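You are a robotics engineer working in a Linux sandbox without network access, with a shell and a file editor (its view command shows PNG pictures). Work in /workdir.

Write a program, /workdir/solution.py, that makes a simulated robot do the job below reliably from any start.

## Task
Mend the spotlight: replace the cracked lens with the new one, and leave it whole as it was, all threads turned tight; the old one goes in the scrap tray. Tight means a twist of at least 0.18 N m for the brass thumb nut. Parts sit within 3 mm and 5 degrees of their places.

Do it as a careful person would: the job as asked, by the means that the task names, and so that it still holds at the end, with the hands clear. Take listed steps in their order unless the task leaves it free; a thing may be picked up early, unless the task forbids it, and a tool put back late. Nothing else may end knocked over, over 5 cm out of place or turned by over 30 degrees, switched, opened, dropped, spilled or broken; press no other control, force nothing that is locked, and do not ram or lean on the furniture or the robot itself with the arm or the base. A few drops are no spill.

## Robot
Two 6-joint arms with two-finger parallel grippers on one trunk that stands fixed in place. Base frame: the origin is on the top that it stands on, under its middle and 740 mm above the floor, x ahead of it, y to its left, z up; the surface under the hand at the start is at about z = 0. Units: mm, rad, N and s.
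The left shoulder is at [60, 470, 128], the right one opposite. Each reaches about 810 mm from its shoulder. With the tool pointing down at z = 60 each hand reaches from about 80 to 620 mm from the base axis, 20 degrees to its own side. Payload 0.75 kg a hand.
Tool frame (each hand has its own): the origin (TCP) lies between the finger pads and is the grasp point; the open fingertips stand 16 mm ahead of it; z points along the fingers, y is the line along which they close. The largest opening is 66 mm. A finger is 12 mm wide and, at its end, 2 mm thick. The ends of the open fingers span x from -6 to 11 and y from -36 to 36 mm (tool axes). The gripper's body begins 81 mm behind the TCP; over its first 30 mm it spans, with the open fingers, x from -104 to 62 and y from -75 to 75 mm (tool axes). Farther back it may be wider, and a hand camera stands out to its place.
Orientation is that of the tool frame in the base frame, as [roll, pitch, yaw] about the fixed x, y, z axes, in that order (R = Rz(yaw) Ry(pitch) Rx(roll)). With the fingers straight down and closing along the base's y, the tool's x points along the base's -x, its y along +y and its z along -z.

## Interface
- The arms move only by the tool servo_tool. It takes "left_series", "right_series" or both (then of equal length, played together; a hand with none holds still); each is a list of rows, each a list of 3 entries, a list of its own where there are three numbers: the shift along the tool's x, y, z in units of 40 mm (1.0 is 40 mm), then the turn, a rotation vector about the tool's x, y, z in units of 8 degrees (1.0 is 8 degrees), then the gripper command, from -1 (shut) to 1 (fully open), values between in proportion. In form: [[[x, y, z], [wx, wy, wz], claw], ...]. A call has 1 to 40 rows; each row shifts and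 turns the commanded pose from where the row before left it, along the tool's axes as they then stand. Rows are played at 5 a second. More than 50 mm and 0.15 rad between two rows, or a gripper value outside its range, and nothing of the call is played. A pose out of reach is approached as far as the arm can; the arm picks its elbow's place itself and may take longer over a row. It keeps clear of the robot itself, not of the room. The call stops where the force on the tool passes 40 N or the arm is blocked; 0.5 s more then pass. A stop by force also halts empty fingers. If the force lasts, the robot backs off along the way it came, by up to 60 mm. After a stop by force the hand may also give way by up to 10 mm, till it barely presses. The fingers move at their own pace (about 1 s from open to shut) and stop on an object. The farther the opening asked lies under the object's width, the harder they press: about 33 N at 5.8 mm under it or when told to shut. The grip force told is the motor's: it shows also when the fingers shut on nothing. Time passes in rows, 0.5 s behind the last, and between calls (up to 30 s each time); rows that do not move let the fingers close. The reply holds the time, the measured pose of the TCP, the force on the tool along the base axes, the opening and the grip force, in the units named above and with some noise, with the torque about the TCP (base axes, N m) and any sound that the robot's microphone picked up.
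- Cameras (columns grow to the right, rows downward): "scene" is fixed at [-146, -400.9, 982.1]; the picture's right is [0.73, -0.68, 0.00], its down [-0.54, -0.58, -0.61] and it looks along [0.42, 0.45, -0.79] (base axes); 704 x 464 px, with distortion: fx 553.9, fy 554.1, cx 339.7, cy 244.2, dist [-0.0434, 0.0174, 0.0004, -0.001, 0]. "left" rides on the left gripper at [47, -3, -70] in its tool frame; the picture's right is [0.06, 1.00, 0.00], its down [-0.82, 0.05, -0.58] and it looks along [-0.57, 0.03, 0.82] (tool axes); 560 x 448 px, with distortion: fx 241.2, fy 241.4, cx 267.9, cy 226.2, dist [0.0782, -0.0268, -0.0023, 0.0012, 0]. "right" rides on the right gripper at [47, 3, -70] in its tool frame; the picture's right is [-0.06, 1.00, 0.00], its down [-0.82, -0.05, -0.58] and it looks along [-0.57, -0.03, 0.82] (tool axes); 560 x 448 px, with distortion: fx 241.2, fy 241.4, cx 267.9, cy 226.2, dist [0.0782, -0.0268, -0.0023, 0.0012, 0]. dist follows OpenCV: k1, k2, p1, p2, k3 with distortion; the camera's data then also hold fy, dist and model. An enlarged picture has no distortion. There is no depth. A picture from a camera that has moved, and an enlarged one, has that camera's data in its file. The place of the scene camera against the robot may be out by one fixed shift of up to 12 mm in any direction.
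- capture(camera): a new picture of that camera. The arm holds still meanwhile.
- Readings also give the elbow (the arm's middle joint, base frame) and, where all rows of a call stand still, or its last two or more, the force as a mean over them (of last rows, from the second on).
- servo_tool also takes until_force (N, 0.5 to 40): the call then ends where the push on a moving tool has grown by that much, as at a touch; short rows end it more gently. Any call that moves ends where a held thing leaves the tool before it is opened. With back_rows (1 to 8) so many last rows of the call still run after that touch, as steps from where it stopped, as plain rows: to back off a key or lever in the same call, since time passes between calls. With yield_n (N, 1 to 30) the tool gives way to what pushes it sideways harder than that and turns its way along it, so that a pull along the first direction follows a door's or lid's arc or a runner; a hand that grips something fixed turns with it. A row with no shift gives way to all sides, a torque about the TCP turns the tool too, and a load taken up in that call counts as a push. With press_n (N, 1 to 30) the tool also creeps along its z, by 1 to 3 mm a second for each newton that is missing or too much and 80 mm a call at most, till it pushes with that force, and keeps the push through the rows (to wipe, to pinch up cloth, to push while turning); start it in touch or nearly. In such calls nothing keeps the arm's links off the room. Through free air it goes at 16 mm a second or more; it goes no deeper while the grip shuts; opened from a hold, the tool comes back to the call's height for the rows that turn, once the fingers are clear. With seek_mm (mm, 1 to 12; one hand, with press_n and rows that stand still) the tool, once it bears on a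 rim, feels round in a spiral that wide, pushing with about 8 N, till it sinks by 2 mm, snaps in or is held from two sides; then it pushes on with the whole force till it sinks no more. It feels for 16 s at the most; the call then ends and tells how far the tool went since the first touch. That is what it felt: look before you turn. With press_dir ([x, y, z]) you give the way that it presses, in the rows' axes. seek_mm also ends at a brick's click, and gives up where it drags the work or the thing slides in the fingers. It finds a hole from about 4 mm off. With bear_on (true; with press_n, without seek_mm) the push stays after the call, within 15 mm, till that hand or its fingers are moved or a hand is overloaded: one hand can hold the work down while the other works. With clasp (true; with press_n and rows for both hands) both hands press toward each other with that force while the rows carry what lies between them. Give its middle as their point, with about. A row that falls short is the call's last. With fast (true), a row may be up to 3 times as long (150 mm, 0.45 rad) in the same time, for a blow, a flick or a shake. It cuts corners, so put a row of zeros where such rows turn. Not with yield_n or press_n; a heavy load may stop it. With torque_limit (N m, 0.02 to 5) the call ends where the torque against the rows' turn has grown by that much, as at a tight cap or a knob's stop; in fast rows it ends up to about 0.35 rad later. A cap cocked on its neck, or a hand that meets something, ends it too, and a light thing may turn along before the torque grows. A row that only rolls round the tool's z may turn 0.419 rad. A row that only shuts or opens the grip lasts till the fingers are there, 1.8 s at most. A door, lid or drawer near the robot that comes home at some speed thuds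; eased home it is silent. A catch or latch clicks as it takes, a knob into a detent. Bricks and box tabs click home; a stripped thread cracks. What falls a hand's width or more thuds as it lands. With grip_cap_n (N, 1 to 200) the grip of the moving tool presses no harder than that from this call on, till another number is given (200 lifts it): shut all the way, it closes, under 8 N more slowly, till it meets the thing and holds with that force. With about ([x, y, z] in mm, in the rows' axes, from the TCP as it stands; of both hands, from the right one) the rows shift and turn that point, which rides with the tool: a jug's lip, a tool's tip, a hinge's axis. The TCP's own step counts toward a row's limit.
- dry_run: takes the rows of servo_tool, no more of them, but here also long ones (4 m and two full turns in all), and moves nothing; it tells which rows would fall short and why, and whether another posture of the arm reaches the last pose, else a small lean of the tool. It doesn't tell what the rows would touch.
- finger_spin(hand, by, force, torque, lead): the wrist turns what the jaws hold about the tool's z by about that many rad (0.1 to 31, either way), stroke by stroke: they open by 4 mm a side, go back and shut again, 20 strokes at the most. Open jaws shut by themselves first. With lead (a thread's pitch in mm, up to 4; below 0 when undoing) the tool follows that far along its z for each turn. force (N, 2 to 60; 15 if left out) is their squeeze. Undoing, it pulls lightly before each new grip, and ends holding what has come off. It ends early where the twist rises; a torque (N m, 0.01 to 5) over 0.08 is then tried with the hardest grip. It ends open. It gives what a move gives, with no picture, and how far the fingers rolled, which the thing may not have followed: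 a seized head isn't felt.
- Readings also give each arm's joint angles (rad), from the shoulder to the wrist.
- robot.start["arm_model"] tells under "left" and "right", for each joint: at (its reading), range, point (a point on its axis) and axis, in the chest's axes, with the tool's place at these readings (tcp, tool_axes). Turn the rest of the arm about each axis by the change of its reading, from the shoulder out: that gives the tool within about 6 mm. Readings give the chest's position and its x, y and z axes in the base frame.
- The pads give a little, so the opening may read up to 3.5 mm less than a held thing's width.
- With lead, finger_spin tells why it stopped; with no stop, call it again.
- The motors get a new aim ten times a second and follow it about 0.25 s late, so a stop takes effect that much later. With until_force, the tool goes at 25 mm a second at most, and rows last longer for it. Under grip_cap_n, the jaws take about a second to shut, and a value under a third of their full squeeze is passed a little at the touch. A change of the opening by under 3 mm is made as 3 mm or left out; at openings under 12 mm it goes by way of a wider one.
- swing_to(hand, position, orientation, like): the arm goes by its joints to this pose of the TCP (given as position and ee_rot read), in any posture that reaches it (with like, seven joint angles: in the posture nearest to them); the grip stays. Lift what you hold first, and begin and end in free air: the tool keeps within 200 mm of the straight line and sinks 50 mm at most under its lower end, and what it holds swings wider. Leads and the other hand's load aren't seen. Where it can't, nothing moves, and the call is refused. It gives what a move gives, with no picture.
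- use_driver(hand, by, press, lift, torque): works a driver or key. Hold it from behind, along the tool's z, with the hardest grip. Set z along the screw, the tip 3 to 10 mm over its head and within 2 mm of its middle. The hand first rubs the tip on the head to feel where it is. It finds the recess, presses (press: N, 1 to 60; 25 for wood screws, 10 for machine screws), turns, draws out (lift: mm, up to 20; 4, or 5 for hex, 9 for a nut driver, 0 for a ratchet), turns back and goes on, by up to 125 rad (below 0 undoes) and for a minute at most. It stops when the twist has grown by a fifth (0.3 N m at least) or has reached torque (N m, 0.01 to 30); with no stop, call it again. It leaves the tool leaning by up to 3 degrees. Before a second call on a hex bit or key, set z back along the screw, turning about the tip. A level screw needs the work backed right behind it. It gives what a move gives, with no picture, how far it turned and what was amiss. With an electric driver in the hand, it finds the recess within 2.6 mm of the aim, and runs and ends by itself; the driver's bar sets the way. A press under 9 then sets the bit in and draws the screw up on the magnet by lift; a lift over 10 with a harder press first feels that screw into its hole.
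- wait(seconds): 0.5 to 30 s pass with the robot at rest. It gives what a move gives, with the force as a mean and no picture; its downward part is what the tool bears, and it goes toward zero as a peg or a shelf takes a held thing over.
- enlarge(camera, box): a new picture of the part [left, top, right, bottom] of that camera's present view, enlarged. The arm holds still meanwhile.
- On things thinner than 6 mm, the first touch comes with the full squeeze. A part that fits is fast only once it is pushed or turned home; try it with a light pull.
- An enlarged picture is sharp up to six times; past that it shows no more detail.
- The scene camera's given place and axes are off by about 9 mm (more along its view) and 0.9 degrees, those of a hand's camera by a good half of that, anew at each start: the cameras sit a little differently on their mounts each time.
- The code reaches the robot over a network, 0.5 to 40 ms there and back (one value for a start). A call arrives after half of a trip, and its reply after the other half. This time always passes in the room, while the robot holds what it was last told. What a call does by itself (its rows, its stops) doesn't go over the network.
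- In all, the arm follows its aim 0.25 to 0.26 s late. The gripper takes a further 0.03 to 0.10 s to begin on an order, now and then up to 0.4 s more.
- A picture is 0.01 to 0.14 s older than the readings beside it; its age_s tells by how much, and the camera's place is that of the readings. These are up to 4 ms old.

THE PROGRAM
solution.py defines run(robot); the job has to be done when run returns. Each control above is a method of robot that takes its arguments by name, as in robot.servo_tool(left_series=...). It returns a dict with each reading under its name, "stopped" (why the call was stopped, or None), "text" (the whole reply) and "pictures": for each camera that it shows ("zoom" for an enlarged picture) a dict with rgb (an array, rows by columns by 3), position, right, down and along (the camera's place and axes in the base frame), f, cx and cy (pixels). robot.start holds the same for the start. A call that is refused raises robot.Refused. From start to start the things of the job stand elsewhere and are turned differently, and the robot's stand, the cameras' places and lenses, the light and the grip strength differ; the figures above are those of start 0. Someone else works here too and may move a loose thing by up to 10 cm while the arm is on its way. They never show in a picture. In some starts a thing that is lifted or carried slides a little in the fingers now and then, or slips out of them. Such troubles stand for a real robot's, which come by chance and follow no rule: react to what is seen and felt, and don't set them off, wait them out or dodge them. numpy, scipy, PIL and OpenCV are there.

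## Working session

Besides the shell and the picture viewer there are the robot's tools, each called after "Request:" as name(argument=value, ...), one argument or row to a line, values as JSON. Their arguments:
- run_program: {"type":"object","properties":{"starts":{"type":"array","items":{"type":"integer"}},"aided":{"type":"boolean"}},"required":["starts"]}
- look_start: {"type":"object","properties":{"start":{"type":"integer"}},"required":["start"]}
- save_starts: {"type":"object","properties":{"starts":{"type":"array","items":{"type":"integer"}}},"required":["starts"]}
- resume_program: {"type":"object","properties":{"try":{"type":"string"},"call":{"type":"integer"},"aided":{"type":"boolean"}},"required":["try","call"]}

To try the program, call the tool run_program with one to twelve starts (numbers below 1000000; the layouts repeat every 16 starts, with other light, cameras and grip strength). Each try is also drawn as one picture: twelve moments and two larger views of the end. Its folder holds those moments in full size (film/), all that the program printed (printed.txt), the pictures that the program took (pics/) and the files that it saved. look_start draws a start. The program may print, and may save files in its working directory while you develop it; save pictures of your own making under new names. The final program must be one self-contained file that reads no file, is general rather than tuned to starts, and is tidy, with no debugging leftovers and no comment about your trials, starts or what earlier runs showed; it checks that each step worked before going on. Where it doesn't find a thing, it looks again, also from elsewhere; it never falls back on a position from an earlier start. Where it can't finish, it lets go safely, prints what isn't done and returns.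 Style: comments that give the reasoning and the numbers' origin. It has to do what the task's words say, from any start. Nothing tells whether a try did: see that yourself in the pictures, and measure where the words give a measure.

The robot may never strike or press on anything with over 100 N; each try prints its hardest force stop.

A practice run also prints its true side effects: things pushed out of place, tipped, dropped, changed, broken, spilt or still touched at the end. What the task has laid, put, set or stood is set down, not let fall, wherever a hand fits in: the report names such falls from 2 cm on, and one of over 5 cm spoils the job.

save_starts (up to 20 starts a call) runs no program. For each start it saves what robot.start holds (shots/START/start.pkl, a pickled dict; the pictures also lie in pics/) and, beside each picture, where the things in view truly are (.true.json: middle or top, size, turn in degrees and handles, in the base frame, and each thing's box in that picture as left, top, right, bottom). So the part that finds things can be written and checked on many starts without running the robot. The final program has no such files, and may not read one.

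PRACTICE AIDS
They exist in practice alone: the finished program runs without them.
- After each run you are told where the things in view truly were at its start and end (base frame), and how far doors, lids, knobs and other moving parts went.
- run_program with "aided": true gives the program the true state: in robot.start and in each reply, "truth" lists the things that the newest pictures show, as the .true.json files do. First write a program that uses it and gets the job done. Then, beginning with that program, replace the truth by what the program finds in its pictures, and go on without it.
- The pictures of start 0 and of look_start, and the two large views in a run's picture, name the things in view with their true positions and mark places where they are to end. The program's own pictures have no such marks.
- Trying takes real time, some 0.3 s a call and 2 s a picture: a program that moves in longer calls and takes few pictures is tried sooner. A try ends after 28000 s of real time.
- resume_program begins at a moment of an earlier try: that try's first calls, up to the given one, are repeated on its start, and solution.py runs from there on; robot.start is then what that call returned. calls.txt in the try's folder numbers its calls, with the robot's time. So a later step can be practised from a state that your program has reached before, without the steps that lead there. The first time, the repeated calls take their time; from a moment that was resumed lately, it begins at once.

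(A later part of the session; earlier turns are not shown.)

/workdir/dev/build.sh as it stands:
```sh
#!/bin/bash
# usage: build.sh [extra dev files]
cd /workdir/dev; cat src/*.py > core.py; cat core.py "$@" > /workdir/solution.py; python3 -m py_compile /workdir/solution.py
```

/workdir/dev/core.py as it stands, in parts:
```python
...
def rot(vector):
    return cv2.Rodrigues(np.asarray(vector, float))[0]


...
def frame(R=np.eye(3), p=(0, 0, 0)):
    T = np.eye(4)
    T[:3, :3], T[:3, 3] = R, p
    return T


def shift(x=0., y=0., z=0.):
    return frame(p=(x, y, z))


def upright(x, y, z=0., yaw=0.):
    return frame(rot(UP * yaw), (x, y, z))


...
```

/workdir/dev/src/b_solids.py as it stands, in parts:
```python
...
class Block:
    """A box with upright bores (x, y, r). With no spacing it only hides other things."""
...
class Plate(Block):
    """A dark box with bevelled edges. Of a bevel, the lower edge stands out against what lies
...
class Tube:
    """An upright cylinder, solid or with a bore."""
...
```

View /workdir/pics/a.png

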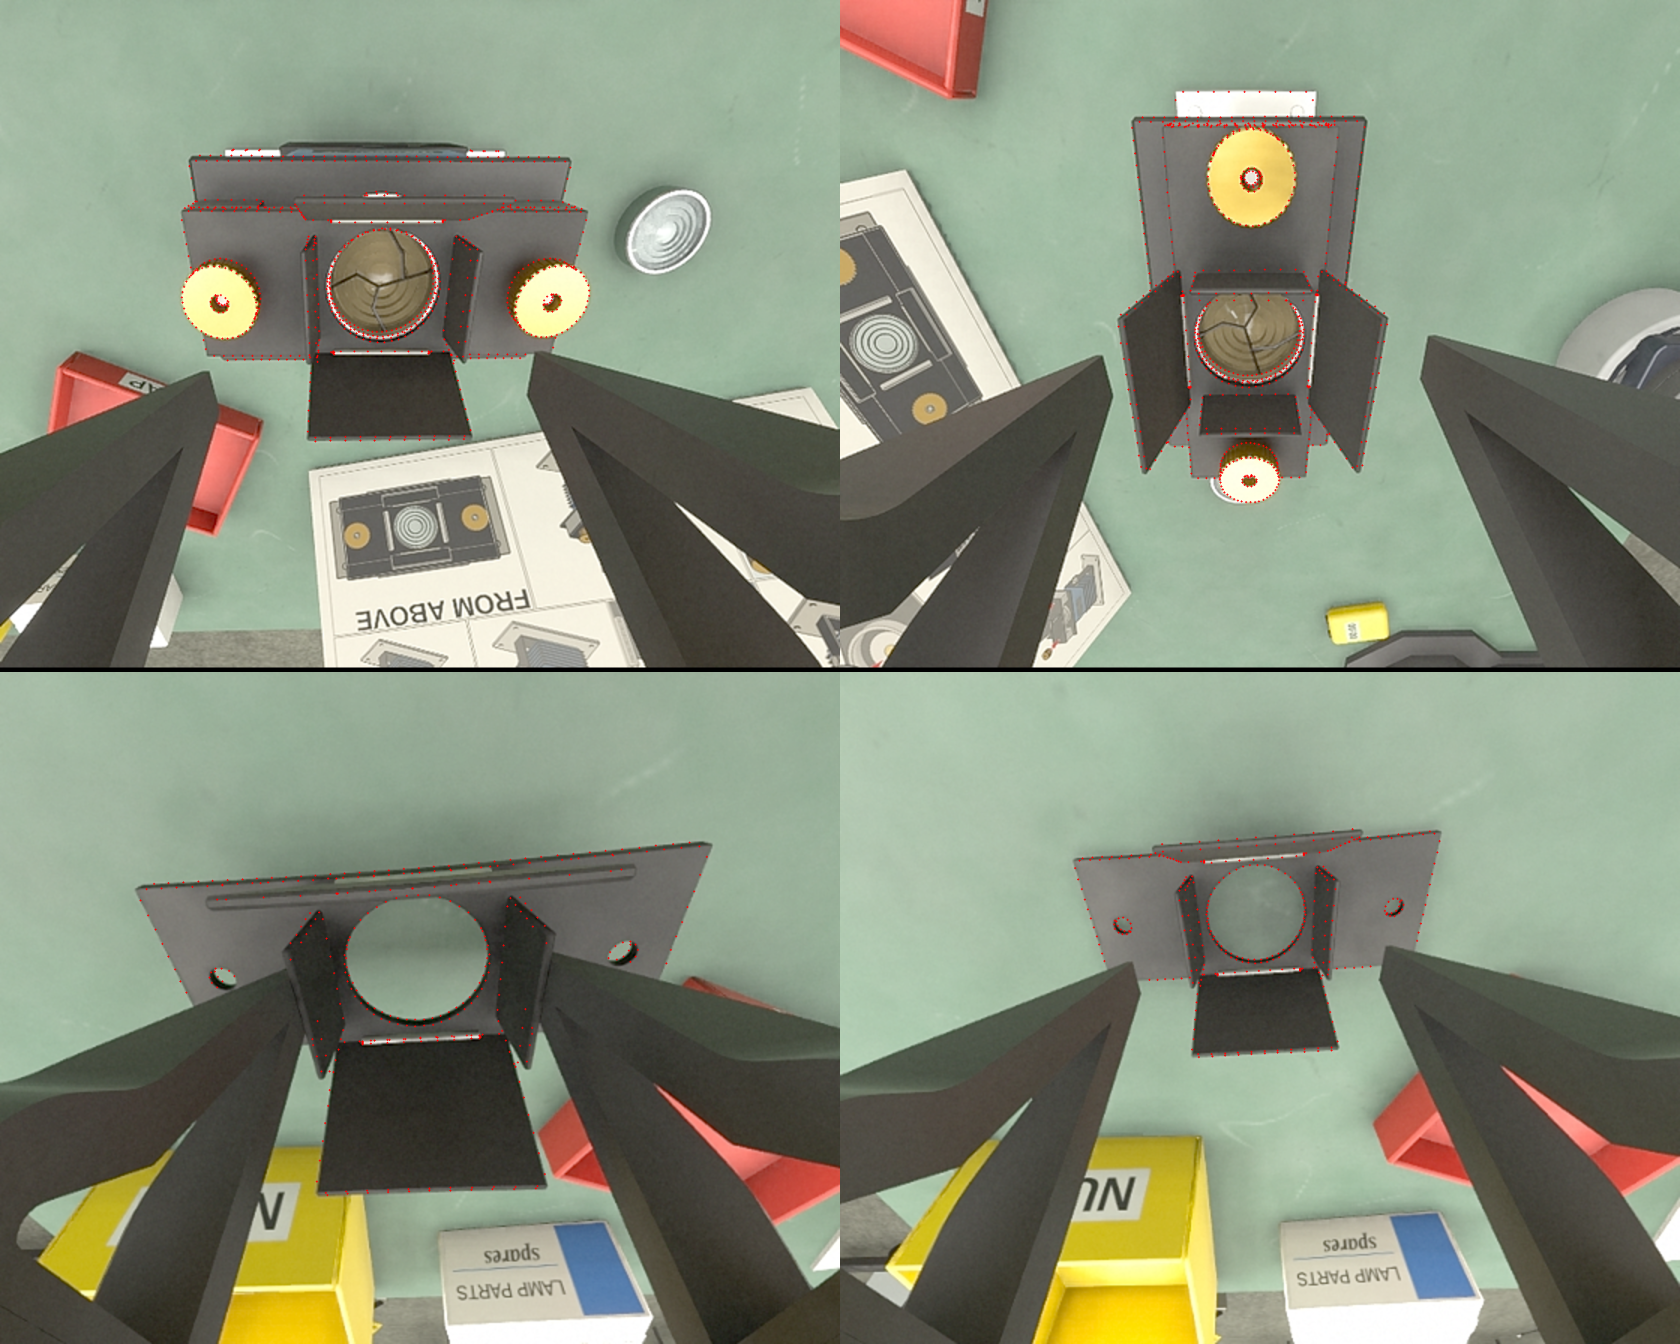

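```bash
cd /workdir/dev; cat > src/c_parts.py <<'EOF'

# ---------------------------------------------------------------- the spotlight's parts
# Sizes are measured from pictures. Each part's origin is the middle of its underside, the body's lies
# on the table, and the studs stand on the y axis.

SIDES = (-1, 1)
STUD_Y, STUD_TOP = 60., 164.
DECK_Z, SEAT_TOP, SHADE_Z, NUT_Z = 125., 131., 148., 152.
THREAD_TOP, PITCH = 158., 1.        # above the thread the stud is a plain pilot; M6

BODY = [Plate((-42.5, -75, 116.8), (42.5, 75, DECK_Z), 1.1),
        Block((-39, -84.4, 0), (39, 84.4, 4), spacing=8),       # foot plate
        Block((-40, -54, 10), (40, 54, 117), spacing=0),        # housing
        Block((-12, -66, 4), (12, 66, 95), spacing=0),          # yoke
        Tube(31, DECK_Z, SEAT_TOP, bore=27.6, spacing=4),       # the lens's seat
        Tube(19.85, DECK_Z, DECK_Z + .1, spacing=6)]            # reflector
for stud in (shift(y=-STUD_Y), shift(y=STUD_Y)):
    BODY += [Tube(3, DECK_Z, STUD_TOP - 2.4, pose=stud, spacing=2),
             Tube(2, STUD_TOP - .01, STUD_TOP, pose=stud, spacing=1)]

LENS = [Tube(26, 0, 18, bore=22.9), Tube(22.9, 0, 15, spacing=0)]

STUD_HOLES = [(0, side * STUD_Y, 3.95) for side in SIDES]
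RETAINER = [Block((-27.75, -73.1, 18), (27.75, 73.1, 23), [(0, 0, 21.05)] + STUD_HOLES, spacing=4)]
RETAINER += [Block((-27.75, side * 47.2, 0), (27.75, side * 73.1, 18)) for side in SIDES]

SHADE = [Plate((-27.9, -73.1, 0), (27.9, 73.1, 4), .25, [(0, 0, 22)] + STUD_HOLES)]
for half in (upright(0, 0), upright(0, 0, 0, np.pi)):       # a long flap, a short one and a hinge pin
    SHADE += [Block((-.95, -28.8, 0), (.95, 28.8, 47.3), pose=half @ frame(rot((0, .249, 0)), (26.1, 0, 6))),
              Block((-19.85, 25.6, 4), (19.85, 28, 29.4), pose=half),
              Tube(.5, -19.7, 19.7, pose=half @ frame(rot((np.pi / 2, 0, 0)), (25.2, 0, 7.25)), spacing=5)]

NUT = [Tube(13.05, 6.5, 17, bore=3.2, spacing=2), Tube(8, 0, 6.5, bore=3.2)]
EOF
./build.sh; grep -h -A12 '"new lens"' ../shots/*/pics/*scene.true.json | grep -i tilt | sort | uniq -c; ls ../shots/3/pics
```

```text
      1 {"time_s": 0.0, "things": [{"name": "new lens", "centre": [144.0, -21.0, 9.0], "size": [52.0, 52.0, 18.0], "yaw": -130.0, "tilt": 0, "foot_top_z": [0.0, 18.0], "box": [309, 322, 332, 343]}, {"name": "lens retainer", "centre": [290.0, -80.0, 137.0], "size": [146.0, 56.0, 23.0], "yaw": -90.0, "tilt": 0, "foot_top_z": [125.0, 148.0], "box": [346, 255, 414, 284]}, {"name": "light shade", "centre": [290.0, -80.0, 174.0], "size": [146.0, 77.0, 53.0], "yaw": -90.0, "tilt": 0, "foot_top_z": [148.0, 201.0], "box": [346, 229, 414, 275]}, {"name": "brass thumb nut", "centre": [290.0, -20.0, 160.0], "size": [26.0, 26.0, 17.0], "yaw": -90.0, "tilt": 0, "foot_top_z": [152.0, 169.0], "box": [352, 241, 363, 251]}, {"name": "brass thumb nut", "centre": [290.0, -140.0, 160.0], "size": [26.0, 26.0, 17.0], "yaw": -90.0, "tilt": 0, "foot_top_z": [152.0, 169.0], "box": [397, 257, 410, 268]}, {"name": "cracked lens", "centre":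 [290.0, -80.0, 134.0], "size": [52.0, 52.0, 18.0], "yaw": -90.0, "tilt": 0, "foot_top_z": [125.0, 143.0], "box": [368, 257, 386, 273]}, {"name": "scrap tray", "top": [247.0, -292.0, 4.0], "size": [138.0, 108.0], "yaw": -96.0}, {"name": "leaflet", "centre": [461.0, 282.0, 133.0], "size": [420.0, 193.0, 265.0], "yaw": -94.0, "tilt": 0, "foot_top_z": [0.0, 265.0], "box": [228, 126, 377, 277]}, {"name": "stopwatch", "centre": [160.0, 340.0, 9.0], "size": [54.0, 66.0, 18.0], "yaw": -78.0, "tilt": 0, "foot_top_z": [0.0, 18.0], "box": [196, 266, 227, 287]}, {"name": "scrap tray", "centre": [247.0, -292.0, 15.0], "size": [150.0, 120.0, 30.0], "yaw": -96.0, "tilt": 0, "foot_top_z": [0.0, 30.0], "box": [405, 319, 496, 388]}]}
      1 {"time_s": 0.0, "things": [{"name": "new lens", "centre": [154.0, -2.0, 9.0], "size": [52.0, 52.0, 18.0], "yaw": 41.0, "tilt": 0, "foot_top_z": [0.0, 18.0], "box": [282, 336, 304, 357]}, {"name": "lens retainer", "centre": [290.0, -80.0, 137.0], "size": [146.0, 56.0, 23.0], "yaw": -90.0, "tilt": 0, "foot_top_z": [125.0, 148.0], "box": [322, 277, 388, 309]}, {"name": "light shade", "centre": [290.0, -80.0, 174.0], "size": [146.0, 77.0, 53.0], "yaw": -90.0, "tilt": 0, "foot_top_z": [148.0, 201.0], "box": [322, 253, 389, 301]}, {"name": "brass thumb nut", "centre": [290.0, -20.0, 160.0], "size": [26.0, 26.0, 17.0], "yaw": -90.0, "tilt": 0, "foot_top_z": [152.0, 169.0], "box": [328, 263, 341, 275]}, {"name": "brass thumb nut", "centre": [290.0, -140.0, 160.0], "size": [26.0, 26.0, 17.0], "yaw": -90.0, "tilt": 0, "foot_top_z": [152.0, 169.0], "box": [371, 282, 383, 294]}, {"name": "cracked lens", "centre": [290.0, -80.0, 134.0], "size": [52.0, 52.0, 18.0], "yaw": -90.0, "tilt": 0, "foot_top_z": [125.0, 143.0], "box": [344, 280, 361, 297]}, {"name": "scrap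 tray", "top": [449.0, -336.0, 4.0], "size": [138.0, 108.0], "yaw": -99.0}, {"name": "scrap tray", "centre": [449.0, -336.0, 15.0], "size": [150.0, 120.0, 30.0], "yaw": -99.0, "tilt": 0, "foot_top_z": [0.0, 30.0], "box": [439, 320, 522, 368]}, {"name": "stopwatch", "centre": [160.0, 340.0, 9.0], "size": [54.0, 66.0, 18.0], "yaw": -78.0, "tilt": 0, "foot_top_z": [0.0, 18.0], "box": [180, 283, 199, 301]}, {"name": "leaflet", "centre": [555.0, 238.0, 133.0], "size": [420.0, 193.0, 265.0], "yaw": -110.0, "tilt": 0, "foot_top_z": [0.0, 265.0], "box": [258, 128, 388, 278]}]}
      1 {"time_s": 0.0, "things": [{"name": "new lens", "centre": [168.0, -59.0, 9.0], "size": [52.0, 52.0, 18.0], "yaw": 176.0, "tilt": 0, "foot_top_z": [0.0, 18.0], "box": [377, 298, 398, 318]}, {"name": "lens retainer", "centre": [290.0, -80.0, 137.0], "size": [146.0, 56.0, 23.0], "yaw": -90.0, "tilt": 0, "foot_top_z": [125.0, 148.0], "box": [329, 233, 384, 270]}, {"name": "light shade", "centre": [290.0, -80.0, 174.0], "size": [146.0, 77.0, 53.0], "yaw": -90.0, "tilt": 0, "foot_top_z": [148.0, 201.0], "box": [329, 214, 384, 263]}, {"name": "brass thumb nut", "centre": [290.0, -20.0, 160.0], "size": [26.0, 26.0, 17.0], "yaw": -90.0, "tilt": 0, "foot_top_z": [152.0, 169.0], "box": [336, 246, 347, 256]}, {"name": "brass thumb nut", "centre": [290.0, -140.0, 160.0], "size": [26.0, 26.0, 17.0], "yaw": -90.0, "tilt": 0, "foot_top_z": [152.0, 169.0], "box": [367, 220, 378, 230]}, {"name": "cracked lens", "centre": [290.0, -80.0, 134.0], "size": [52.0, 52.0, 18.0], "yaw": -90.0, "tilt": 0, "foot_top_z": [125.0, 143.0], "box": [351, 237, 367, 255]}, {"name": "scrap tray", "top": [303.0, -338.0, 4.0], "size": [138.0, 108.0], "yaw": -119.0}, {"name": "scrap tray", "centre": [303.0, -338.0, 15.0], "size": [150.0,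 120.0, 30.0], "yaw": -119.0, "tilt": 0, "foot_top_z": [0.0, 30.0], "box": [378, 203, 444, 249]}, {"name": "leaflet", "centre": [482.0, 243.0, 133.0], "size": [420.0, 193.0, 265.0], "yaw": -94.0, "tilt": 0, "foot_top_z": [0.0, 265.0], "box": [100, 188, 302, 391]}]}
      1 {"time_s": 0.0, "things": [{"name": "new lens", "centre": [168.0, 29.0, 9.0], "size": [52.0, 52.0, 18.0], "yaw": 120.0, "tilt": 0, "foot_top_z": [0.0, 18.0], "box": [377, 279, 399, 300]}, {"name": "lens retainer", "centre": [290.0, -80.0, 137.0], "size": [146.0, 56.0, 23.0], "yaw": -90.0, "tilt": 0, "foot_top_z": [125.0, 148.0], "box": [339, 191, 384, 236]}, {"name": "light shade", "centre": [290.0, -80.0, 174.0], "size": [146.0, 77.0, 53.0], "yaw": -90.0, "tilt": 0, "foot_top_z": [148.0, 201.0], "box": [339, 178, 384, 229]}, {"name": "brass thumb nut", "centre": [290.0, -20.0, 160.0], "size": [26.0, 26.0, 17.0], "yaw": -90.0, "tilt": 0, "foot_top_z": [152.0, 169.0], "box": [347, 212, 358, 223]}, {"name": "brass thumb nut", "centre": [290.0, -140.0, 160.0], "size": [26.0, 26.0, 17.0], "yaw": -90.0, "tilt": 0, "foot_top_z": [152.0, 169.0], "box": [367, 181, 377, 191]}, {"name": "cracked lens", "centre": [290.0, -80.0, 134.0], "size": [52.0, 52.0, 18.0], "yaw": -90.0, "tilt": 0, "foot_top_z": [125.0, 143.0], "box": [355, 201, 373, 217]}, {"name": "scrap tray", "top": [386.0, -383.0, 4.0], "size": [138.0, 108.0], "yaw": -103.0}, {"name": "scrap tray", "centre": [386.0, -383.0, 15.0], "size": [150.0, 120.0, 30.0], "yaw": -103.0, "tilt": 0, "foot_top_z": [0.0, 30.0], "box": [340, 138, 403, 184]}, {"name": "leaflet", "centre": [497.0, 292.0, 133.0], "size": [420.0, 193.0, 265.0], "yaw": -110.0, "tilt": 0, "foot_top_z": [0.0, 265.0], "box": [92, 188, 307, 408]}, {"name": "stopwatch", "centre": [160.0, 340.0,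 9.0], "size": [54.0, 66.0, 18.0], "yaw": -78.0, "tilt": 0, "foot_top_z": [0.0, 18.0], "box": [319, 380, 354, 410]}]}
      1 {"time_s": 0.0, "things": [{"name": "new lens", "centre": [175.0, -58.0, 9.0], "size": [52.0, 52.0, 18.0], "yaw": 95.0, "tilt": 0, "foot_top_z": [0.0, 18.0], "box": [351, 342, 379, 370]}, {"name": "lens retainer", "centre": [290.0, -80.0, 137.0], "size": [146.0, 56.0, 23.0], "yaw": -90.0, "tilt": 0, "foot_top_z": [125.0, 148.0], "box": [293, 257, 372, 307]}, {"name": "light shade", "centre": [290.0, -80.0, 174.0], "size": [146.0, 77.0, 53.0], "yaw": -90.0, "tilt": 0, "foot_top_z": [148.0, 201.0], "box": [293, 230, 372, 300]}, {"name": "brass thumb nut", "centre": [290.0, -20.0, 160.0], "size": [26.0, 26.0, 17.0], "yaw": -90.0, "tilt": 0, "foot_top_z": [152.0, 169.0], "box": [301, 274, 315, 288]}, {"name": "brass thumb nut", "centre": [290.0, -140.0, 160.0], "size": [26.0, 26.0, 17.0], "yaw": -90.0, "tilt": 0, "foot_top_z": [152.0, 169.0], "box": [349, 240, 364, 254]}, {"name": "cracked lens", "centre": [290.0, -80.0, 134.0], "size": [52.0, 52.0, 18.0], "yaw": -90.0, "tilt": 0, "foot_top_z": [125.0, 143.0], "box": [322, 262, 347, 287]}, {"name": "scrap tray", "top": [377.0, -350.0, 4.0], "size": [138.0, 108.0], "yaw": -95.0}, {"name": "scrap tray", "centre": [377.0, -350.0, 15.0], "size": [150.0, 120.0, 30.0], "yaw": -95.0, "tilt": 0, "foot_top_z": [0.0, 30.0], "box": [352, 190, 437, 257]}, {"name": "stopwatch", "centre": [160.0, 340.0, 9.0], "size": [54.0, 66.0, 18.0], "yaw": -78.0, "tilt": 0, "foot_top_z": [0.0, 18.0], "box": [182, 483, 205, 492]}]}
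      1 {"time_s": 0.0, "things": [{"name": "new lens", "centre": [191.0, -4.0, 9.0], "size": [52.0, 52.0, 18.0], "yaw": 142.0, "tilt": 0, "foot_top_z": [0.0, 18.0], "box": [273, 378, 303, 406]}, {"name": "lens retainer", "centre": [290.0, -80.0, 137.0], "size": [146.0, 56.0, 23.0], "yaw": -90.0, "tilt": 0, "foot_top_z": [125.0, 148.0], "box": [319, 312, 406, 368]}, {"name": "light shade", "centre": [290.0, -80.0, 174.0], "size": [146.0, 77.0, 53.0], "yaw": -90.0, "tilt": 0, "foot_top_z": [148.0, 201.0], "box": [319, 282, 406, 357]}, {"name": "brass thumb nut", "centre": [290.0, -20.0, 160.0], "size": [26.0, 26.0, 17.0], "yaw": -90.0, "tilt": 0, "foot_top_z": [152.0, 169.0], "box": [328, 295, 345, 308]}, {"name": "brass thumb nut", "centre": [290.0, -140.0, 160.0], "size": [26.0, 26.0, 17.0], "yaw": -90.0, "tilt": 0, "foot_top_z": [152.0, 169.0], "box": [379, 329, 397, 346]}, {"name": "cracked lens", "centre": [290.0, -80.0, 134.0], "size": [52.0, 52.0, 18.0], "yaw": -90.0, "tilt": 0, "foot_top_z": [125.0, 143.0], "box": [345, 321, 369, 346]}, {"name": "scrap tray", "top": [462.0, -259.0, 4.0], "size": [138.0, 108.0], "yaw": -108.0}, {"name": "stopwatch", "centre": [160.0, 340.0, 9.0], "size": [54.0, 66.0, 18.0], "yaw": -78.0, "tilt": 0, "foot_top_z": [0.0, 18.0], "box": [155, 293, 196, 321]}, {"name": "scrap tray", "centre": [462.0, -259.0, 15.0], "size": [150.0, 120.0, 30.0], "yaw": -108.0, "tilt": 0, "foot_top_z": [0.0, 30.0], "box": [502, 379, 565, 443]}]}
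      1 {"time_s": 0.0, "things": [{"name": "new lens", "centre": [238.0, 46.0, 9.0], "size": [52.0, 52.0, 18.0], "yaw": -156.0, "tilt": 0, "foot_top_z": [0.0, 18.0], "box": [363, 333, 386, 352]}, {"name": "lens retainer", "centre": [290.0, -80.0, 137.0], "size": [146.0, 56.0, 23.0], "yaw": -90.0, "tilt": 0, "foot_top_z": [125.0, 148.0], "box": [368, 259, 426, 288]}, {"name": "light shade", "centre": [290.0, -80.0, 174.0], "size": [146.0, 77.0, 53.0], "yaw": -90.0, "tilt": 0, "foot_top_z": [148.0, 201.0], "box": [368, 236, 426, 279]}, {"name": "brass thumb nut", "centre": [290.0, -20.0, 160.0], "size": [26.0, 26.0, 17.0], "yaw": -90.0, "tilt": 0, "foot_top_z": [152.0, 169.0], "box": [375, 262, 387, 273]}, {"name": "brass thumb nut", "centre": [290.0, -140.0, 160.0], "size": [26.0, 26.0, 17.0], "yaw": -90.0, "tilt": 0, "foot_top_z": [152.0, 169.0], "box": [409, 246, 420, 255]}, {"name": "cracked lens", "centre": [290.0, -80.0, 134.0], "size": [52.0, 52.0, 18.0], "yaw": -90.0, "tilt": 0, "foot_top_z": [125.0, 143.0], "box": [395, 262, 408, 276]}, {"name": "scrap tray", "top": [355.0, -311.0, 4.0], "size": [138.0, 108.0], "yaw": -123.0}, {"name": "scrap tray", "centre": [355.0, -311.0, 15.0], "size": [150.0, 120.0, 30.0], "yaw": -123.0, "tilt": 0, "foot_top_z": [0.0, 30.0], "box": [420, 254, 467, 287]}, {"name": "leaflet", "centre": [508.0, 306.0, 133.0], "size": [420.0, 193.0, 265.0], "yaw": -89.0, "tilt": 0, "foot_top_z": [0.0, 265.0], "box": [102, 204, 283, 399]}, {"name": "stopwatch", "centre": [160.0, 340.0, 9.0], "size": [54.0, 66.0, 18.0], "yaw": -78.0, "tilt": 0, "foot_top_z": [0.0, 18.0], "box": [298, 406, 318, 436]}]}
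      1 {"time_s": 0.0, "things": [{"name": "new lens", "centre": [246.0, -220.0, 9.0], "size": [52.0, 52.0, 18.0], "yaw": -28.0, "tilt": 0, "foot_top_z": [0.0, 18.0], "box": [349, 380, 379, 411]}, {"name": "lens retainer", "centre": [290.0, -80.0, 137.0], "size": [146.0, 56.0, 23.0], "yaw": -90.0, "tilt": 0, "foot_top_z": [125.0, 148.0], "box": [278, 275, 364, 330]}, {"name": "light shade", "centre": [290.0, -80.0, 174.0], "size": [146.0, 77.0, 53.0], "yaw": -90.0, "tilt": 0, "foot_top_z": [148.0, 201.0], "box": [278, 247, 364, 321]}, {"name": "brass thumb nut", "centre": [290.0, -20.0, 160.0], "size": [26.0, 26.0, 17.0], "yaw": -90.0, "tilt": 0, "foot_top_z": [152.0, 169.0], "box": [287, 256, 302, 272]}, {"name": "brass thumb nut", "centre": [290.0, -140.0, 160.0], "size": [26.0, 26.0, 17.0], "yaw": -90.0, "tilt": 0, "foot_top_z": [152.0, 169.0], "box": [340, 293, 356, 310]}, {"name": "cracked lens", "centre": [290.0, -80.0, 134.0], "size": [52.0, 52.0, 18.0], "yaw": -90.0, "tilt": 0, "foot_top_z": [125.0, 143.0], "box": [306, 280, 332, 308]}, {"name": "scrap tray", "top": [490.0, -336.0, 4.0], "size": [138.0, 108.0], "yaw": -87.0}, {"name": "leaflet", "centre": [449.0, 315.0, 133.0], "size": [420.0, 193.0, 265.0], "yaw": -89.0, "tilt": 0, "foot_top_z": [0.0, 265.0], "box": [149, 52, 338, 266]}, {"name": "stopwatch", "centre": [160.0, 340.0, 9.0], "size": [54.0, 66.0, 18.0], "yaw": -78.0, "tilt": 0, "foot_top_z": [0.0, 18.0], "box": [107, 245, 148, 277]}, {"name": "scrap tray", "centre": [490.0, -336.0, 15.0], "size": [150.0, 120.0, 30.0], "yaw": -87.0, "tilt": 0, "foot_top_z": [0.0, 30.0], "box": [445, 310, 550, 390]}]}
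      1 {"time_s": 0.0, "things": [{"name": "new lens", "centre": [286.0, 87.0, 9.0], "size": [52.0, 52.0, 18.0], "yaw": -161.0, "tilt": 0, "foot_top_z": [0.0, 18.0], "box": [270, 282, 298, 309]}, {"name": "lens retainer", "centre": [290.0, -80.0, 137.0], "size": [146.0, 56.0, 23.0], "yaw": -90.0, "tilt": 0, "foot_top_z": [125.0, 148.0], "box": [310, 288, 399, 343]}, {"name": "light shade", "centre": [290.0, -80.0, 174.0], "size": [146.0, 77.0, 53.0], "yaw": -90.0, "tilt": 0, "foot_top_z": [148.0, 201.0], "box": [310, 259, 399, 335]}, {"name": "brass thumb nut", "centre": [290.0, -20.0, 160.0], "size": [26.0, 26.0, 17.0], "yaw": -90.0, "tilt": 0, "foot_top_z": [152.0, 169.0], "box": [318, 268, 334, 284]}, {"name": "brass thumb nut", "centre": [290.0, -140.0, 160.0], "size": [26.0, 26.0, 17.0], "yaw": -90.0, "tilt": 0, "foot_top_z": [152.0, 169.0], "box": [374, 306, 392, 323]}, {"name": "cracked lens", "centre": [290.0, -80.0, 134.0], "size": [52.0, 52.0, 18.0], "yaw": -90.0, "tilt": 0, "foot_top_z": [125.0, 143.0], "box": [339, 291, 366, 320]}, {"name": "scrap tray", "top": [387.0, -330.0, 4.0], "size": [138.0, 108.0], "yaw": -74.0}, {"name": "scrap tray", "centre": [387.0, -330.0, 15.0], "size": [150.0, 120.0, 30.0], "yaw": -74.0, "tilt": 0, "foot_top_z": [0.0, 30.0], "box": [445, 343, 548, 433]}, {"name": "stopwatch", "centre": [160.0, 340.0, 9.0], "size": [54.0, 66.0, 18.0], "yaw": -78.0, "tilt": 0, "foot_top_z": [0.0, 18.0], "box": [131, 252, 170, 286]}, {"name": "leaflet", "centre": [564.0, 208.0, 133.0], "size": [420.0, 193.0, 265.0], "yaw": -96.0, "tilt": 0, "foot_top_z": [0.0, 265.0], "box": [238, 41, 431, 267]}]}
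      1 {"time_s": 0.0, "things": [{"name": "new lens", "centre": [288.0, 76.0, 9.0], "size": [52.0, 52.0, 18.0], "yaw": 167.0, "tilt": 0, "foot_top_z": [0.0, 18.0], "box": [335, 352, 365, 380]}, {"name": "lens retainer", "centre": [290.0, -80.0, 137.0], "size": [146.0, 56.0, 23.0], "yaw": -90.0, "tilt": 0, "foot_top_z": [125.0, 148.0], "box": [369, 253, 444, 300]}, {"name": "light shade", "centre": [290.0, -80.0, 174.0], "size": [146.0, 77.0, 53.0], "yaw": -90.0, "tilt": 0, "foot_top_z": [148.0, 201.0], "box": [369, 225, 444, 289]}, {"name": "brass thumb nut", "centre": [290.0, -20.0, 160.0], "size": [26.0, 26.0, 17.0], "yaw": -90.0, "tilt": 0, "foot_top_z": [152.0, 169.0], "box": [379, 265, 395, 280]}, {"name": "brass thumb nut", "centre": [290.0, -140.0, 160.0], "size": [26.0, 26.0, 17.0], "yaw": -90.0, "tilt": 0, "foot_top_z": [152.0, 169.0], "box": [421, 236, 436, 247]}, {"name": "cracked lens", "centre": [290.0, -80.0, 134.0], "size": [52.0, 52.0, 18.0], "yaw": -90.0, "tilt": 0, "foot_top_z": [125.0, 143.0], "box": [404, 259, 422, 281]}, {"name": "scrap tray", "top": [320.0, -293.0, 4.0], "size": [138.0, 108.0], "yaw": -98.0}, {"name": "scrap tray", "centre": [320.0, -293.0, 15.0], "size": [150.0, 120.0, 30.0], "yaw": -98.0, "tilt": 0, "foot_top_z": [0.0, 30.0], "box": [436, 235, 499, 297]}, {"name": "leaflet", "centre": [542.0, 238.0, 133.0], "size": [420.0, 193.0, 265.0], "yaw": -85.0, "tilt": 0, "foot_top_z": [0.0, 265.0], "box": [27, 170, 302, 449]}]}
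      1 {"time_s": 0.0, "things": [{"name": "new lens", "centre": [295.0, 115.0, 9.0], "size": [52.0, 52.0, 18.0], "yaw": -91.0, "tilt": 0, "foot_top_z": [0.0, 18.0], "box": [264, 346, 294, 376]}, {"name": "lens retainer", "centre": [290.0, -80.0, 137.0], "size": [146.0, 56.0, 23.0], "yaw": -90.0, "tilt": 0, "foot_top_z": [125.0, 148.0], "box": [315, 240, 393, 295]}, {"name": "light shade", "centre": [290.0, -80.0, 174.0], "size": [146.0, 77.0, 53.0], "yaw": -90.0, "tilt": 0, "foot_top_z": [148.0, 201.0], "box": [315, 215, 393, 288]}, {"name": "brass thumb nut", "centre": [290.0, -20.0, 160.0], "size": [26.0, 26.0, 17.0], "yaw": -90.0, "tilt": 0, "foot_top_z": [152.0, 169.0], "box": [324, 261, 340, 276]}, {"name": "brass thumb nut", "centre": [290.0, -140.0, 160.0], "size": [26.0, 26.0, 17.0], "yaw": -90.0, "tilt": 0, "foot_top_z": [152.0, 169.0], "box": [370, 223, 386, 237]}, {"name": "cracked lens", "centre": [290.0, -80.0, 134.0], "size": [52.0, 52.0, 18.0], "yaw": -90.0, "tilt": 0, "foot_top_z": [125.0, 143.0], "box": [344, 247, 369, 272]}, {"name": "scrap tray", "top": [466.0, -253.0, 4.0], "size": [138.0, 108.0], "yaw": -115.0}, {"name": "stopwatch", "centre": [160.0, 340.0, 9.0], "size": [54.0, 66.0, 18.0], "yaw": -78.0, "tilt": 0, "foot_top_z": [0.0, 18.0], "box": [218, 482, 244, 492]}, {"name": "scrap tray", "centre": [466.0, -253.0, 15.0], "size": [150.0, 120.0, 30.0], "yaw": -115.0, "tilt": 0, "foot_top_z": [0.0, 30.0], "box": [307, 170, 391, 235]}]}
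      1 {"time_s": 0.0, "things": [{"name": "new lens", "centre": [325.0, 163.0, 9.0], "size": [52.0, 52.0, 18.0], "yaw": 29.0, "tilt": 0, "foot_top_z": [0.0, 18.0], "box": [308, 238, 331, 261]}, {"name": "lens retainer", "centre": [240.0, -80.0, 137.0], "size": [146.0, 56.0, 23.0], "yaw": -90.0, "tilt": 0, "foot_top_z": [125.0, 148.0], "box": [334, 293, 416, 353]}, {"name": "light shade", "centre": [240.0, -80.0, 174.0], "size": [146.0, 77.0, 53.0], "yaw": -90.0, "tilt": 0, "foot_top_z": [148.0, 201.0], "box": [334, 270, 417, 346]}, {"name": "brass thumb nut", "centre": [240.0, -20.0, 160.0], "size": [26.0, 26.0, 17.0], "yaw": -90.0, "tilt": 0, "foot_top_z": [152.0, 169.0], "box": [343, 275, 359, 291]}, {"name": "brass thumb nut", "centre": [240.0, -140.0, 160.0], "size": [26.0, 26.0, 17.0], "yaw": -90.0, "tilt": 0, "foot_top_z": [152.0, 169.0], "box": [393, 319, 409, 335]}, {"name": "cracked lens", "centre": [240.0, -80.0, 134.0], "size": [52.0, 52.0, 18.0], "yaw": -90.0, "tilt": 0, "foot_top_z": [125.0, 143.0], "box": [360, 300, 387, 327]}, {"name": "scrap tray", "top": [318.0, -257.0, 4.0], "size": [138.0, 108.0], "yaw": -119.0}, {"name": "scrap tray", "centre": [318.0, -257.0, 15.0], "size": [150.0, 120.0, 30.0], "yaw": -119.0, "tilt": 0, "foot_top_z": [0.0, 30.0], "box": [423, 336, 504, 431]}, {"name": "stopwatch", "centre": [110.0, 340.0, 9.0], "size": [54.0, 66.0, 18.0], "yaw": -78.0, "tilt": 0, "foot_top_z": [0.0, 18.0], "box": [174, 240, 211, 272]}, {"name": "leaflet", "centre": [523.0, 193.0, 133.0], "size": [420.0, 193.0, 265.0], "yaw": -87.0, "tilt": 0, "foot_top_z": [0.0, 265.0], "box": [284, 57, 481, 273]}]}
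      1 {"time_s": 0.0, "things": [{"name": "new lens", "centre": [342.0, 68.0, 9.0], "size": [52.0, 52.0, 18.0], "yaw": -11.0, "tilt": 0, "foot_top_z": [0.0, 18.0], "box": [285, 331, 314, 358]}, {"name": "lens retainer", "centre": [290.0, -80.0, 137.0], "size": [146.0, 56.0, 23.0], "yaw": -90.0, "tilt": 0, "foot_top_z": [125.0, 148.0], "box": [338, 255, 416, 302]}, {"name": "light shade", "centre": [290.0, -80.0, 174.0], "size": [146.0, 77.0, 53.0], "yaw": -90.0, "tilt": 0, "foot_top_z": [148.0, 201.0], "box": [338, 227, 416, 293]}, {"name": "brass thumb nut", "centre": [290.0, -20.0, 160.0], "size": [26.0, 26.0, 17.0], "yaw": -90.0, "tilt": 0, "foot_top_z": [152.0, 169.0], "box": [347, 268, 361, 283]}, {"name": "brass thumb nut", "centre": [290.0, -140.0, 160.0], "size": [26.0, 26.0, 17.0], "yaw": -90.0, "tilt": 0, "foot_top_z": [152.0, 169.0], "box": [393, 238, 408, 251]}, {"name": "cracked lens", "centre": [290.0, -80.0, 134.0], "size": [52.0, 52.0, 18.0], "yaw": -90.0, "tilt": 0, "foot_top_z": [125.0, 143.0], "box": [370, 261, 392, 283]}, {"name": "scrap tray", "top": [411.0, -340.0, 4.0], "size": [138.0, 108.0], "yaw": -72.0}, {"name": "scrap tray", "centre": [411.0, -340.0, 15.0], "size": [150.0, 120.0, 30.0], "yaw": -72.0, "tilt": 0, "foot_top_z": [0.0, 30.0], "box": [378, 202, 453, 263]}, {"name": "stopwatch", "centre": [160.0, 340.0, 9.0], "size": [54.0, 66.0, 18.0], "yaw": -78.0, "tilt": 0, "foot_top_z": [0.0, 18.0], "box": [236, 483, 251, 492]}]}
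      1 {"time_s": 0.0, "things": [{"name": "new lens", "centre": [374.0, 43.0, 9.0], "size": [52.0, 52.0, 18.0], "yaw": -86.0, "tilt": 0, "foot_top_z": [0.0, 18.0], "box": [300, 286, 327, 312]}, {"name": "lens retainer", "centre": [290.0, -80.0, 137.0], "size": [146.0, 56.0, 23.0], "yaw": -90.0, "tilt": 0, "foot_top_z": [125.0, 148.0], "box": [354, 227, 429, 277]}, {"name": "light shade", "centre": [290.0, -80.0, 174.0], "size": [146.0, 77.0, 53.0], "yaw": -90.0, "tilt": 0, "foot_top_z": [148.0, 201.0], "box": [354, 201, 429, 269]}, {"name": "brass thumb nut", "centre": [290.0, -20.0, 160.0], "size": [26.0, 26.0, 17.0], "yaw": -90.0, "tilt": 0, "foot_top_z": [152.0, 169.0], "box": [362, 243, 378, 258]}, {"name": "brass thumb nut", "centre": [290.0, -140.0, 160.0], "size": [26.0, 26.0, 17.0], "yaw": -90.0, "tilt": 0, "foot_top_z": [152.0, 169.0], "box": [406, 210, 421, 224]}, {"name": "cracked lens", "centre": [290.0, -80.0, 134.0], "size": [52.0, 52.0, 18.0], "yaw": -90.0, "tilt": 0, "foot_top_z": [125.0, 143.0], "box": [383, 233, 406, 256]}, {"name": "scrap tray", "top": [250.0, -302.0, 4.0], "size": [138.0, 108.0], "yaw": -123.0}, {"name": "scrap tray", "centre": [250.0, -302.0, 15.0], "size": [150.0, 120.0, 30.0], "yaw": -123.0, "tilt": 0, "foot_top_z": [0.0, 30.0], "box": [427, 209, 514, 268]}, {"name": "stopwatch", "centre": [160.0, 340.0, 9.0], "size": [54.0, 66.0, 18.0], "yaw": -78.0, "tilt": 0, "foot_top_z": [0.0, 18.0], "box": [259, 460, 299, 492]}, {"name": "leaflet", "centre": [547.0, 313.0, 133.0], "size": [420.0, 193.0, 265.0], "yaw": -91.0, "tilt": 0, "foot_top_z": [0.0, 265.0], "box": [-35, 159, 265, 439]}]}
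      1 {"time_s": 0.0, "things": [{"name": "new lens", "centre": [398.0, -106.0, 9.0], "size": [52.0, 52.0, 18.0], "yaw": 155.0, "tilt": 0, "foot_top_z": [0.0, 18.0], "box": [350, 268, 361, 286]}, {"name": "lens retainer", "centre": [290.0, -80.0, 137.0], "size": [146.0, 56.0, 23.0], "yaw": -90.0, "tilt": 0, "foot_top_z": [125.0, 148.0], "box": [357, 253, 415, 290]}, {"name": "light shade", "centre": [290.0, -80.0, 174.0], "size": [146.0, 77.0, 53.0], "yaw": -90.0, "tilt": 0, "foot_top_z": [148.0, 201.0], "box": [357, 232, 415, 283]}, {"name": "brass thumb nut", "centre": [290.0, -20.0, 160.0], "size": [26.0, 26.0, 17.0], "yaw": -90.0, "tilt": 0, "foot_top_z": [152.0, 169.0], "box": [364, 264, 375, 275]}, {"name": "brass thumb nut", "centre": [290.0, -140.0, 160.0], "size": [26.0, 26.0, 17.0], "yaw": -90.0, "tilt": 0, "foot_top_z": [152.0, 169.0], "box": [398, 240, 409, 250]}, {"name": "cracked lens", "centre": [290.0, -80.0, 134.0], "size": [52.0, 52.0, 18.0], "yaw": -90.0, "tilt": 0, "foot_top_z": [125.0, 143.0], "box": [381, 257, 397, 275]}, {"name": "scrap tray", "top": [489.0, -314.0, 4.0], "size": [138.0, 108.0], "yaw": -87.0}, {"name": "stopwatch", "centre": [160.0, 340.0, 9.0], "size": [54.0, 66.0, 18.0], "yaw": -78.0, "tilt": 0, "foot_top_z": [0.0, 18.0], "box": [277, 437, 315, 459]}, {"name": "scrap tray", "centre": [489.0, -314.0, 15.0], "size": [150.0, 120.0, 30.0], "yaw": -87.0, "tilt": 0, "foot_top_z": [0.0, 30.0], "box": [354, 201, 419, 249]}, {"name": "leaflet", "centre": [520.0, 222.0, 133.0], "size": [420.0, 193.0, 265.0], "yaw": -74.0, "tilt": 0, "foot_top_z": [0.0, 265.0], "box": [136, 183, 309, 400]}]}
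      1 {"time_s": 0.0, "things": [{"name": "new lens", "centre": [432.0, 71.0, 9.0], "size": [52.0, 52.0, 18.0], "yaw": -49.0, "tilt": 0, "foot_top_z": [0.0, 18.0], "box": [339, 200, 365, 227]}, {"name": "lens retainer", "centre": [290.0, -80.0, 137.0], "size": [146.0, 56.0, 23.0], "yaw": -90.0, "tilt": 0, "foot_top_z": [125.0, 148.0], "box": [401, 245, 488, 279]}, {"name": "light shade", "centre": [290.0, -80.0, 174.0], "size": [146.0, 77.0, 53.0], "yaw": -90.0, "tilt": 0, "foot_top_z": [148.0, 201.0], "box": [402, 226, 489, 275]}, {"name": "brass thumb nut", "centre": [290.0, -20.0, 160.0], "size": [26.0, 26.0, 17.0], "yaw": -90.0, "tilt": 0, "foot_top_z": [152.0, 169.0], "box": [404, 249, 420, 265]}, {"name": "brass thumb nut", "centre": [290.0, -140.0, 160.0], "size": [26.0, 26.0, 17.0], "yaw": -90.0, "tilt": 0, "foot_top_z": [152.0, 169.0], "box": [473, 244, 490, 261]}, {"name": "cracked lens", "centre": [290.0, -80.0, 134.0], "size": [52.0, 52.0, 18.0], "yaw": -90.0, "tilt": 0, "foot_top_z": [125.0, 143.0], "box": [433, 247, 457, 275]}, {"name": "scrap tray", "top": [461.0, -279.0, 4.0], "size": [138.0, 108.0], "yaw": -67.0}, {"name": "scrap tray", "centre": [461.0, -279.0, 15.0], "size": [150.0, 120.0, 30.0], "yaw": -67.0, "tilt": 0, "foot_top_z": [0.0, 30.0], "box": [475, 147, 571, 231]}, {"name": "stopwatch", "centre": [160.0, 340.0, 9.0], "size": [54.0, 66.0, 18.0], "yaw": -78.0, "tilt": 0, "foot_top_z": [0.0, 18.0], "box": [202, 337, 237, 379]}]}
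000_left.json
000_left.png
000_left.true.json
000_right.json
000_right.png
000_right.true.json
000_scene.json
000_scene.png
000_scene.true.json
```

Request:
save_starts(
  starts=[16,17,18,19,20,21,22,23,24,25,26,27,28,29,30,31,32,33,34,35],
)

```text
shots/16: start.pkl, pics/000_scene.true.json, pics/000_right.true.json, pics/000_left.true.json
shots/17: start.pkl, pics/000_scene.true.json, pics/000_right.true.json, pics/000_left.true.json
shots/18: start.pkl, pics/000_scene.true.json, pics/000_right.true.json, pics/000_left.true.json
shots/19: start.pkl, pics/000_scene.true.json, pics/000_right.true.json, pics/000_left.true.json
shots/20: start.pkl, pics/000_scene.true.json, pics/000_right.true.json, pics/000_left.true.json
shots/21: start.pkl, pics/000_scene.true.json, pics/000_right.true.json, pics/000_left.true.json
shots/22: start.pkl, pics/000_scene.true.json, pics/000_right.true.json, pics/000_left.true.json
shots/23: start.pkl, pics/000_scene.true.json, pics/000_right.true.json, pics/000_left.true.json
shots/24: start.pkl, pics/000_scene.true.json, pics/000_right.true.json, pics/000_left.true.json
shots/25: start.pkl, pics/000_scene.true.json, pics/000_right.true.json, pics/000_left.true.json
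shots/26: start.pkl, pics/000_scene.true.json, pics/000_right.true.json, pics/000_left.true.json
shots/27: start.pkl, pics/000_scene.true.json, pics/000_right.true.json, pics/000_left.true.json
shots/28: start.pkl, pics/000_scene.true.json, pics/000_right.true.json, pics/000_left.true.json
shots/29: start.pkl, pics/000_scene.true.json, pics/000_right.true.json, pics/000_left.true.json
shots/30: start.pkl, pics/000_scene.true.json, pics/000_right.true.json, pics/000_left.true.json
shots/31: start.pkl, pics/000_scene.true.json, pics/000_right.true.json, pics/000_left.true.json
shots/32: start.pkl, pics/000_scene.true.json, pics/000_right.true.json, pics/000_left.true.json
shots/33: start.pkl, pics/000_scene.true.json, pics/000_right.true.json, pics/000_left.true.json
shots/34: start.pkl, pics/000_scene.true.json, pics/000_right.true.json, pics/000_left.true.json
shots/35: start.pkl, pics/000_scene.true.json, pics/000_right.true.json, pics/000_left.true.json
```

Request:
save_starts(
  starts=[36,37,38,39,40,41,42,43,44,45,46,47,48,49,50,51,52,53,54,55],
)

```text
shots/36: start.pkl, pics/000_scene.true.json, pics/000_right.true.json, pics/000_left.true.json
shots/37: start.pkl, pics/000_scene.true.json, pics/000_right.true.json, pics/000_left.true.json
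shots/38: start.pkl, pics/000_scene.true.json, pics/000_right.true.json, pics/000_left.true.json
shots/39: start.pkl, pics/000_scene.true.json, pics/000_right.true.json, pics/000_left.true.json
shots/40: start.pkl, pics/000_scene.true.json, pics/000_right.true.json, pics/000_left.true.json
shots/41: start.pkl, pics/000_scene.true.json, pics/000_right.true.json, pics/000_left.true.json
shots/42: start.pkl, pics/000_scene.true.json, pics/000_right.true.json, pics/000_left.true.json
shots/43: start.pkl, pics/000_scene.true.json, pics/000_right.true.json, pics/000_left.true.json
shots/44: start.pkl, pics/000_scene.true.json, pics/000_right.true.json, pics/000_left.true.json
shots/45: start.pkl, pics/000_scene.true.json, pics/000_right.true.json, pics/000_left.true.json
shots/46: start.pkl, pics/000_scene.true.json, pics/000_right.true.json, pics/000_left.true.json
shots/47: start.pkl, pics/000_scene.true.json, pics/000_right.true.json, pics/000_left.true.json
shots/48: start.pkl, pics/000_scene.true.json, pics/000_right.true.json, pics/000_left.true.json
shots/49: start.pkl, pics/000_scene.true.json, pics/000_right.true.json, pics/000_left.true.json
shots/50: start.pkl, pics/000_scene.true.json, pics/000_right.true.json, pics/000_left.true.json
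shots/51: start.pkl, pics/000_scene.true.json, pics/000_right.true.json, pics/000_left.true.json
shots/52: start.pkl, pics/000_scene.true.json, pics/000_right.true.json, pics/000_left.true.json
shots/53: start.pkl, pics/000_scene.true.json, pics/000_right.true.json, pics/000_left.true.json
shots/54: start.pkl, pics/000_scene.true.json, pics/000_right.true.json, pics/000_left.true.json
shots/55: start.pkl, pics/000_scene.true.json, pics/000_right.true.json, pics/000_left.true.json
```

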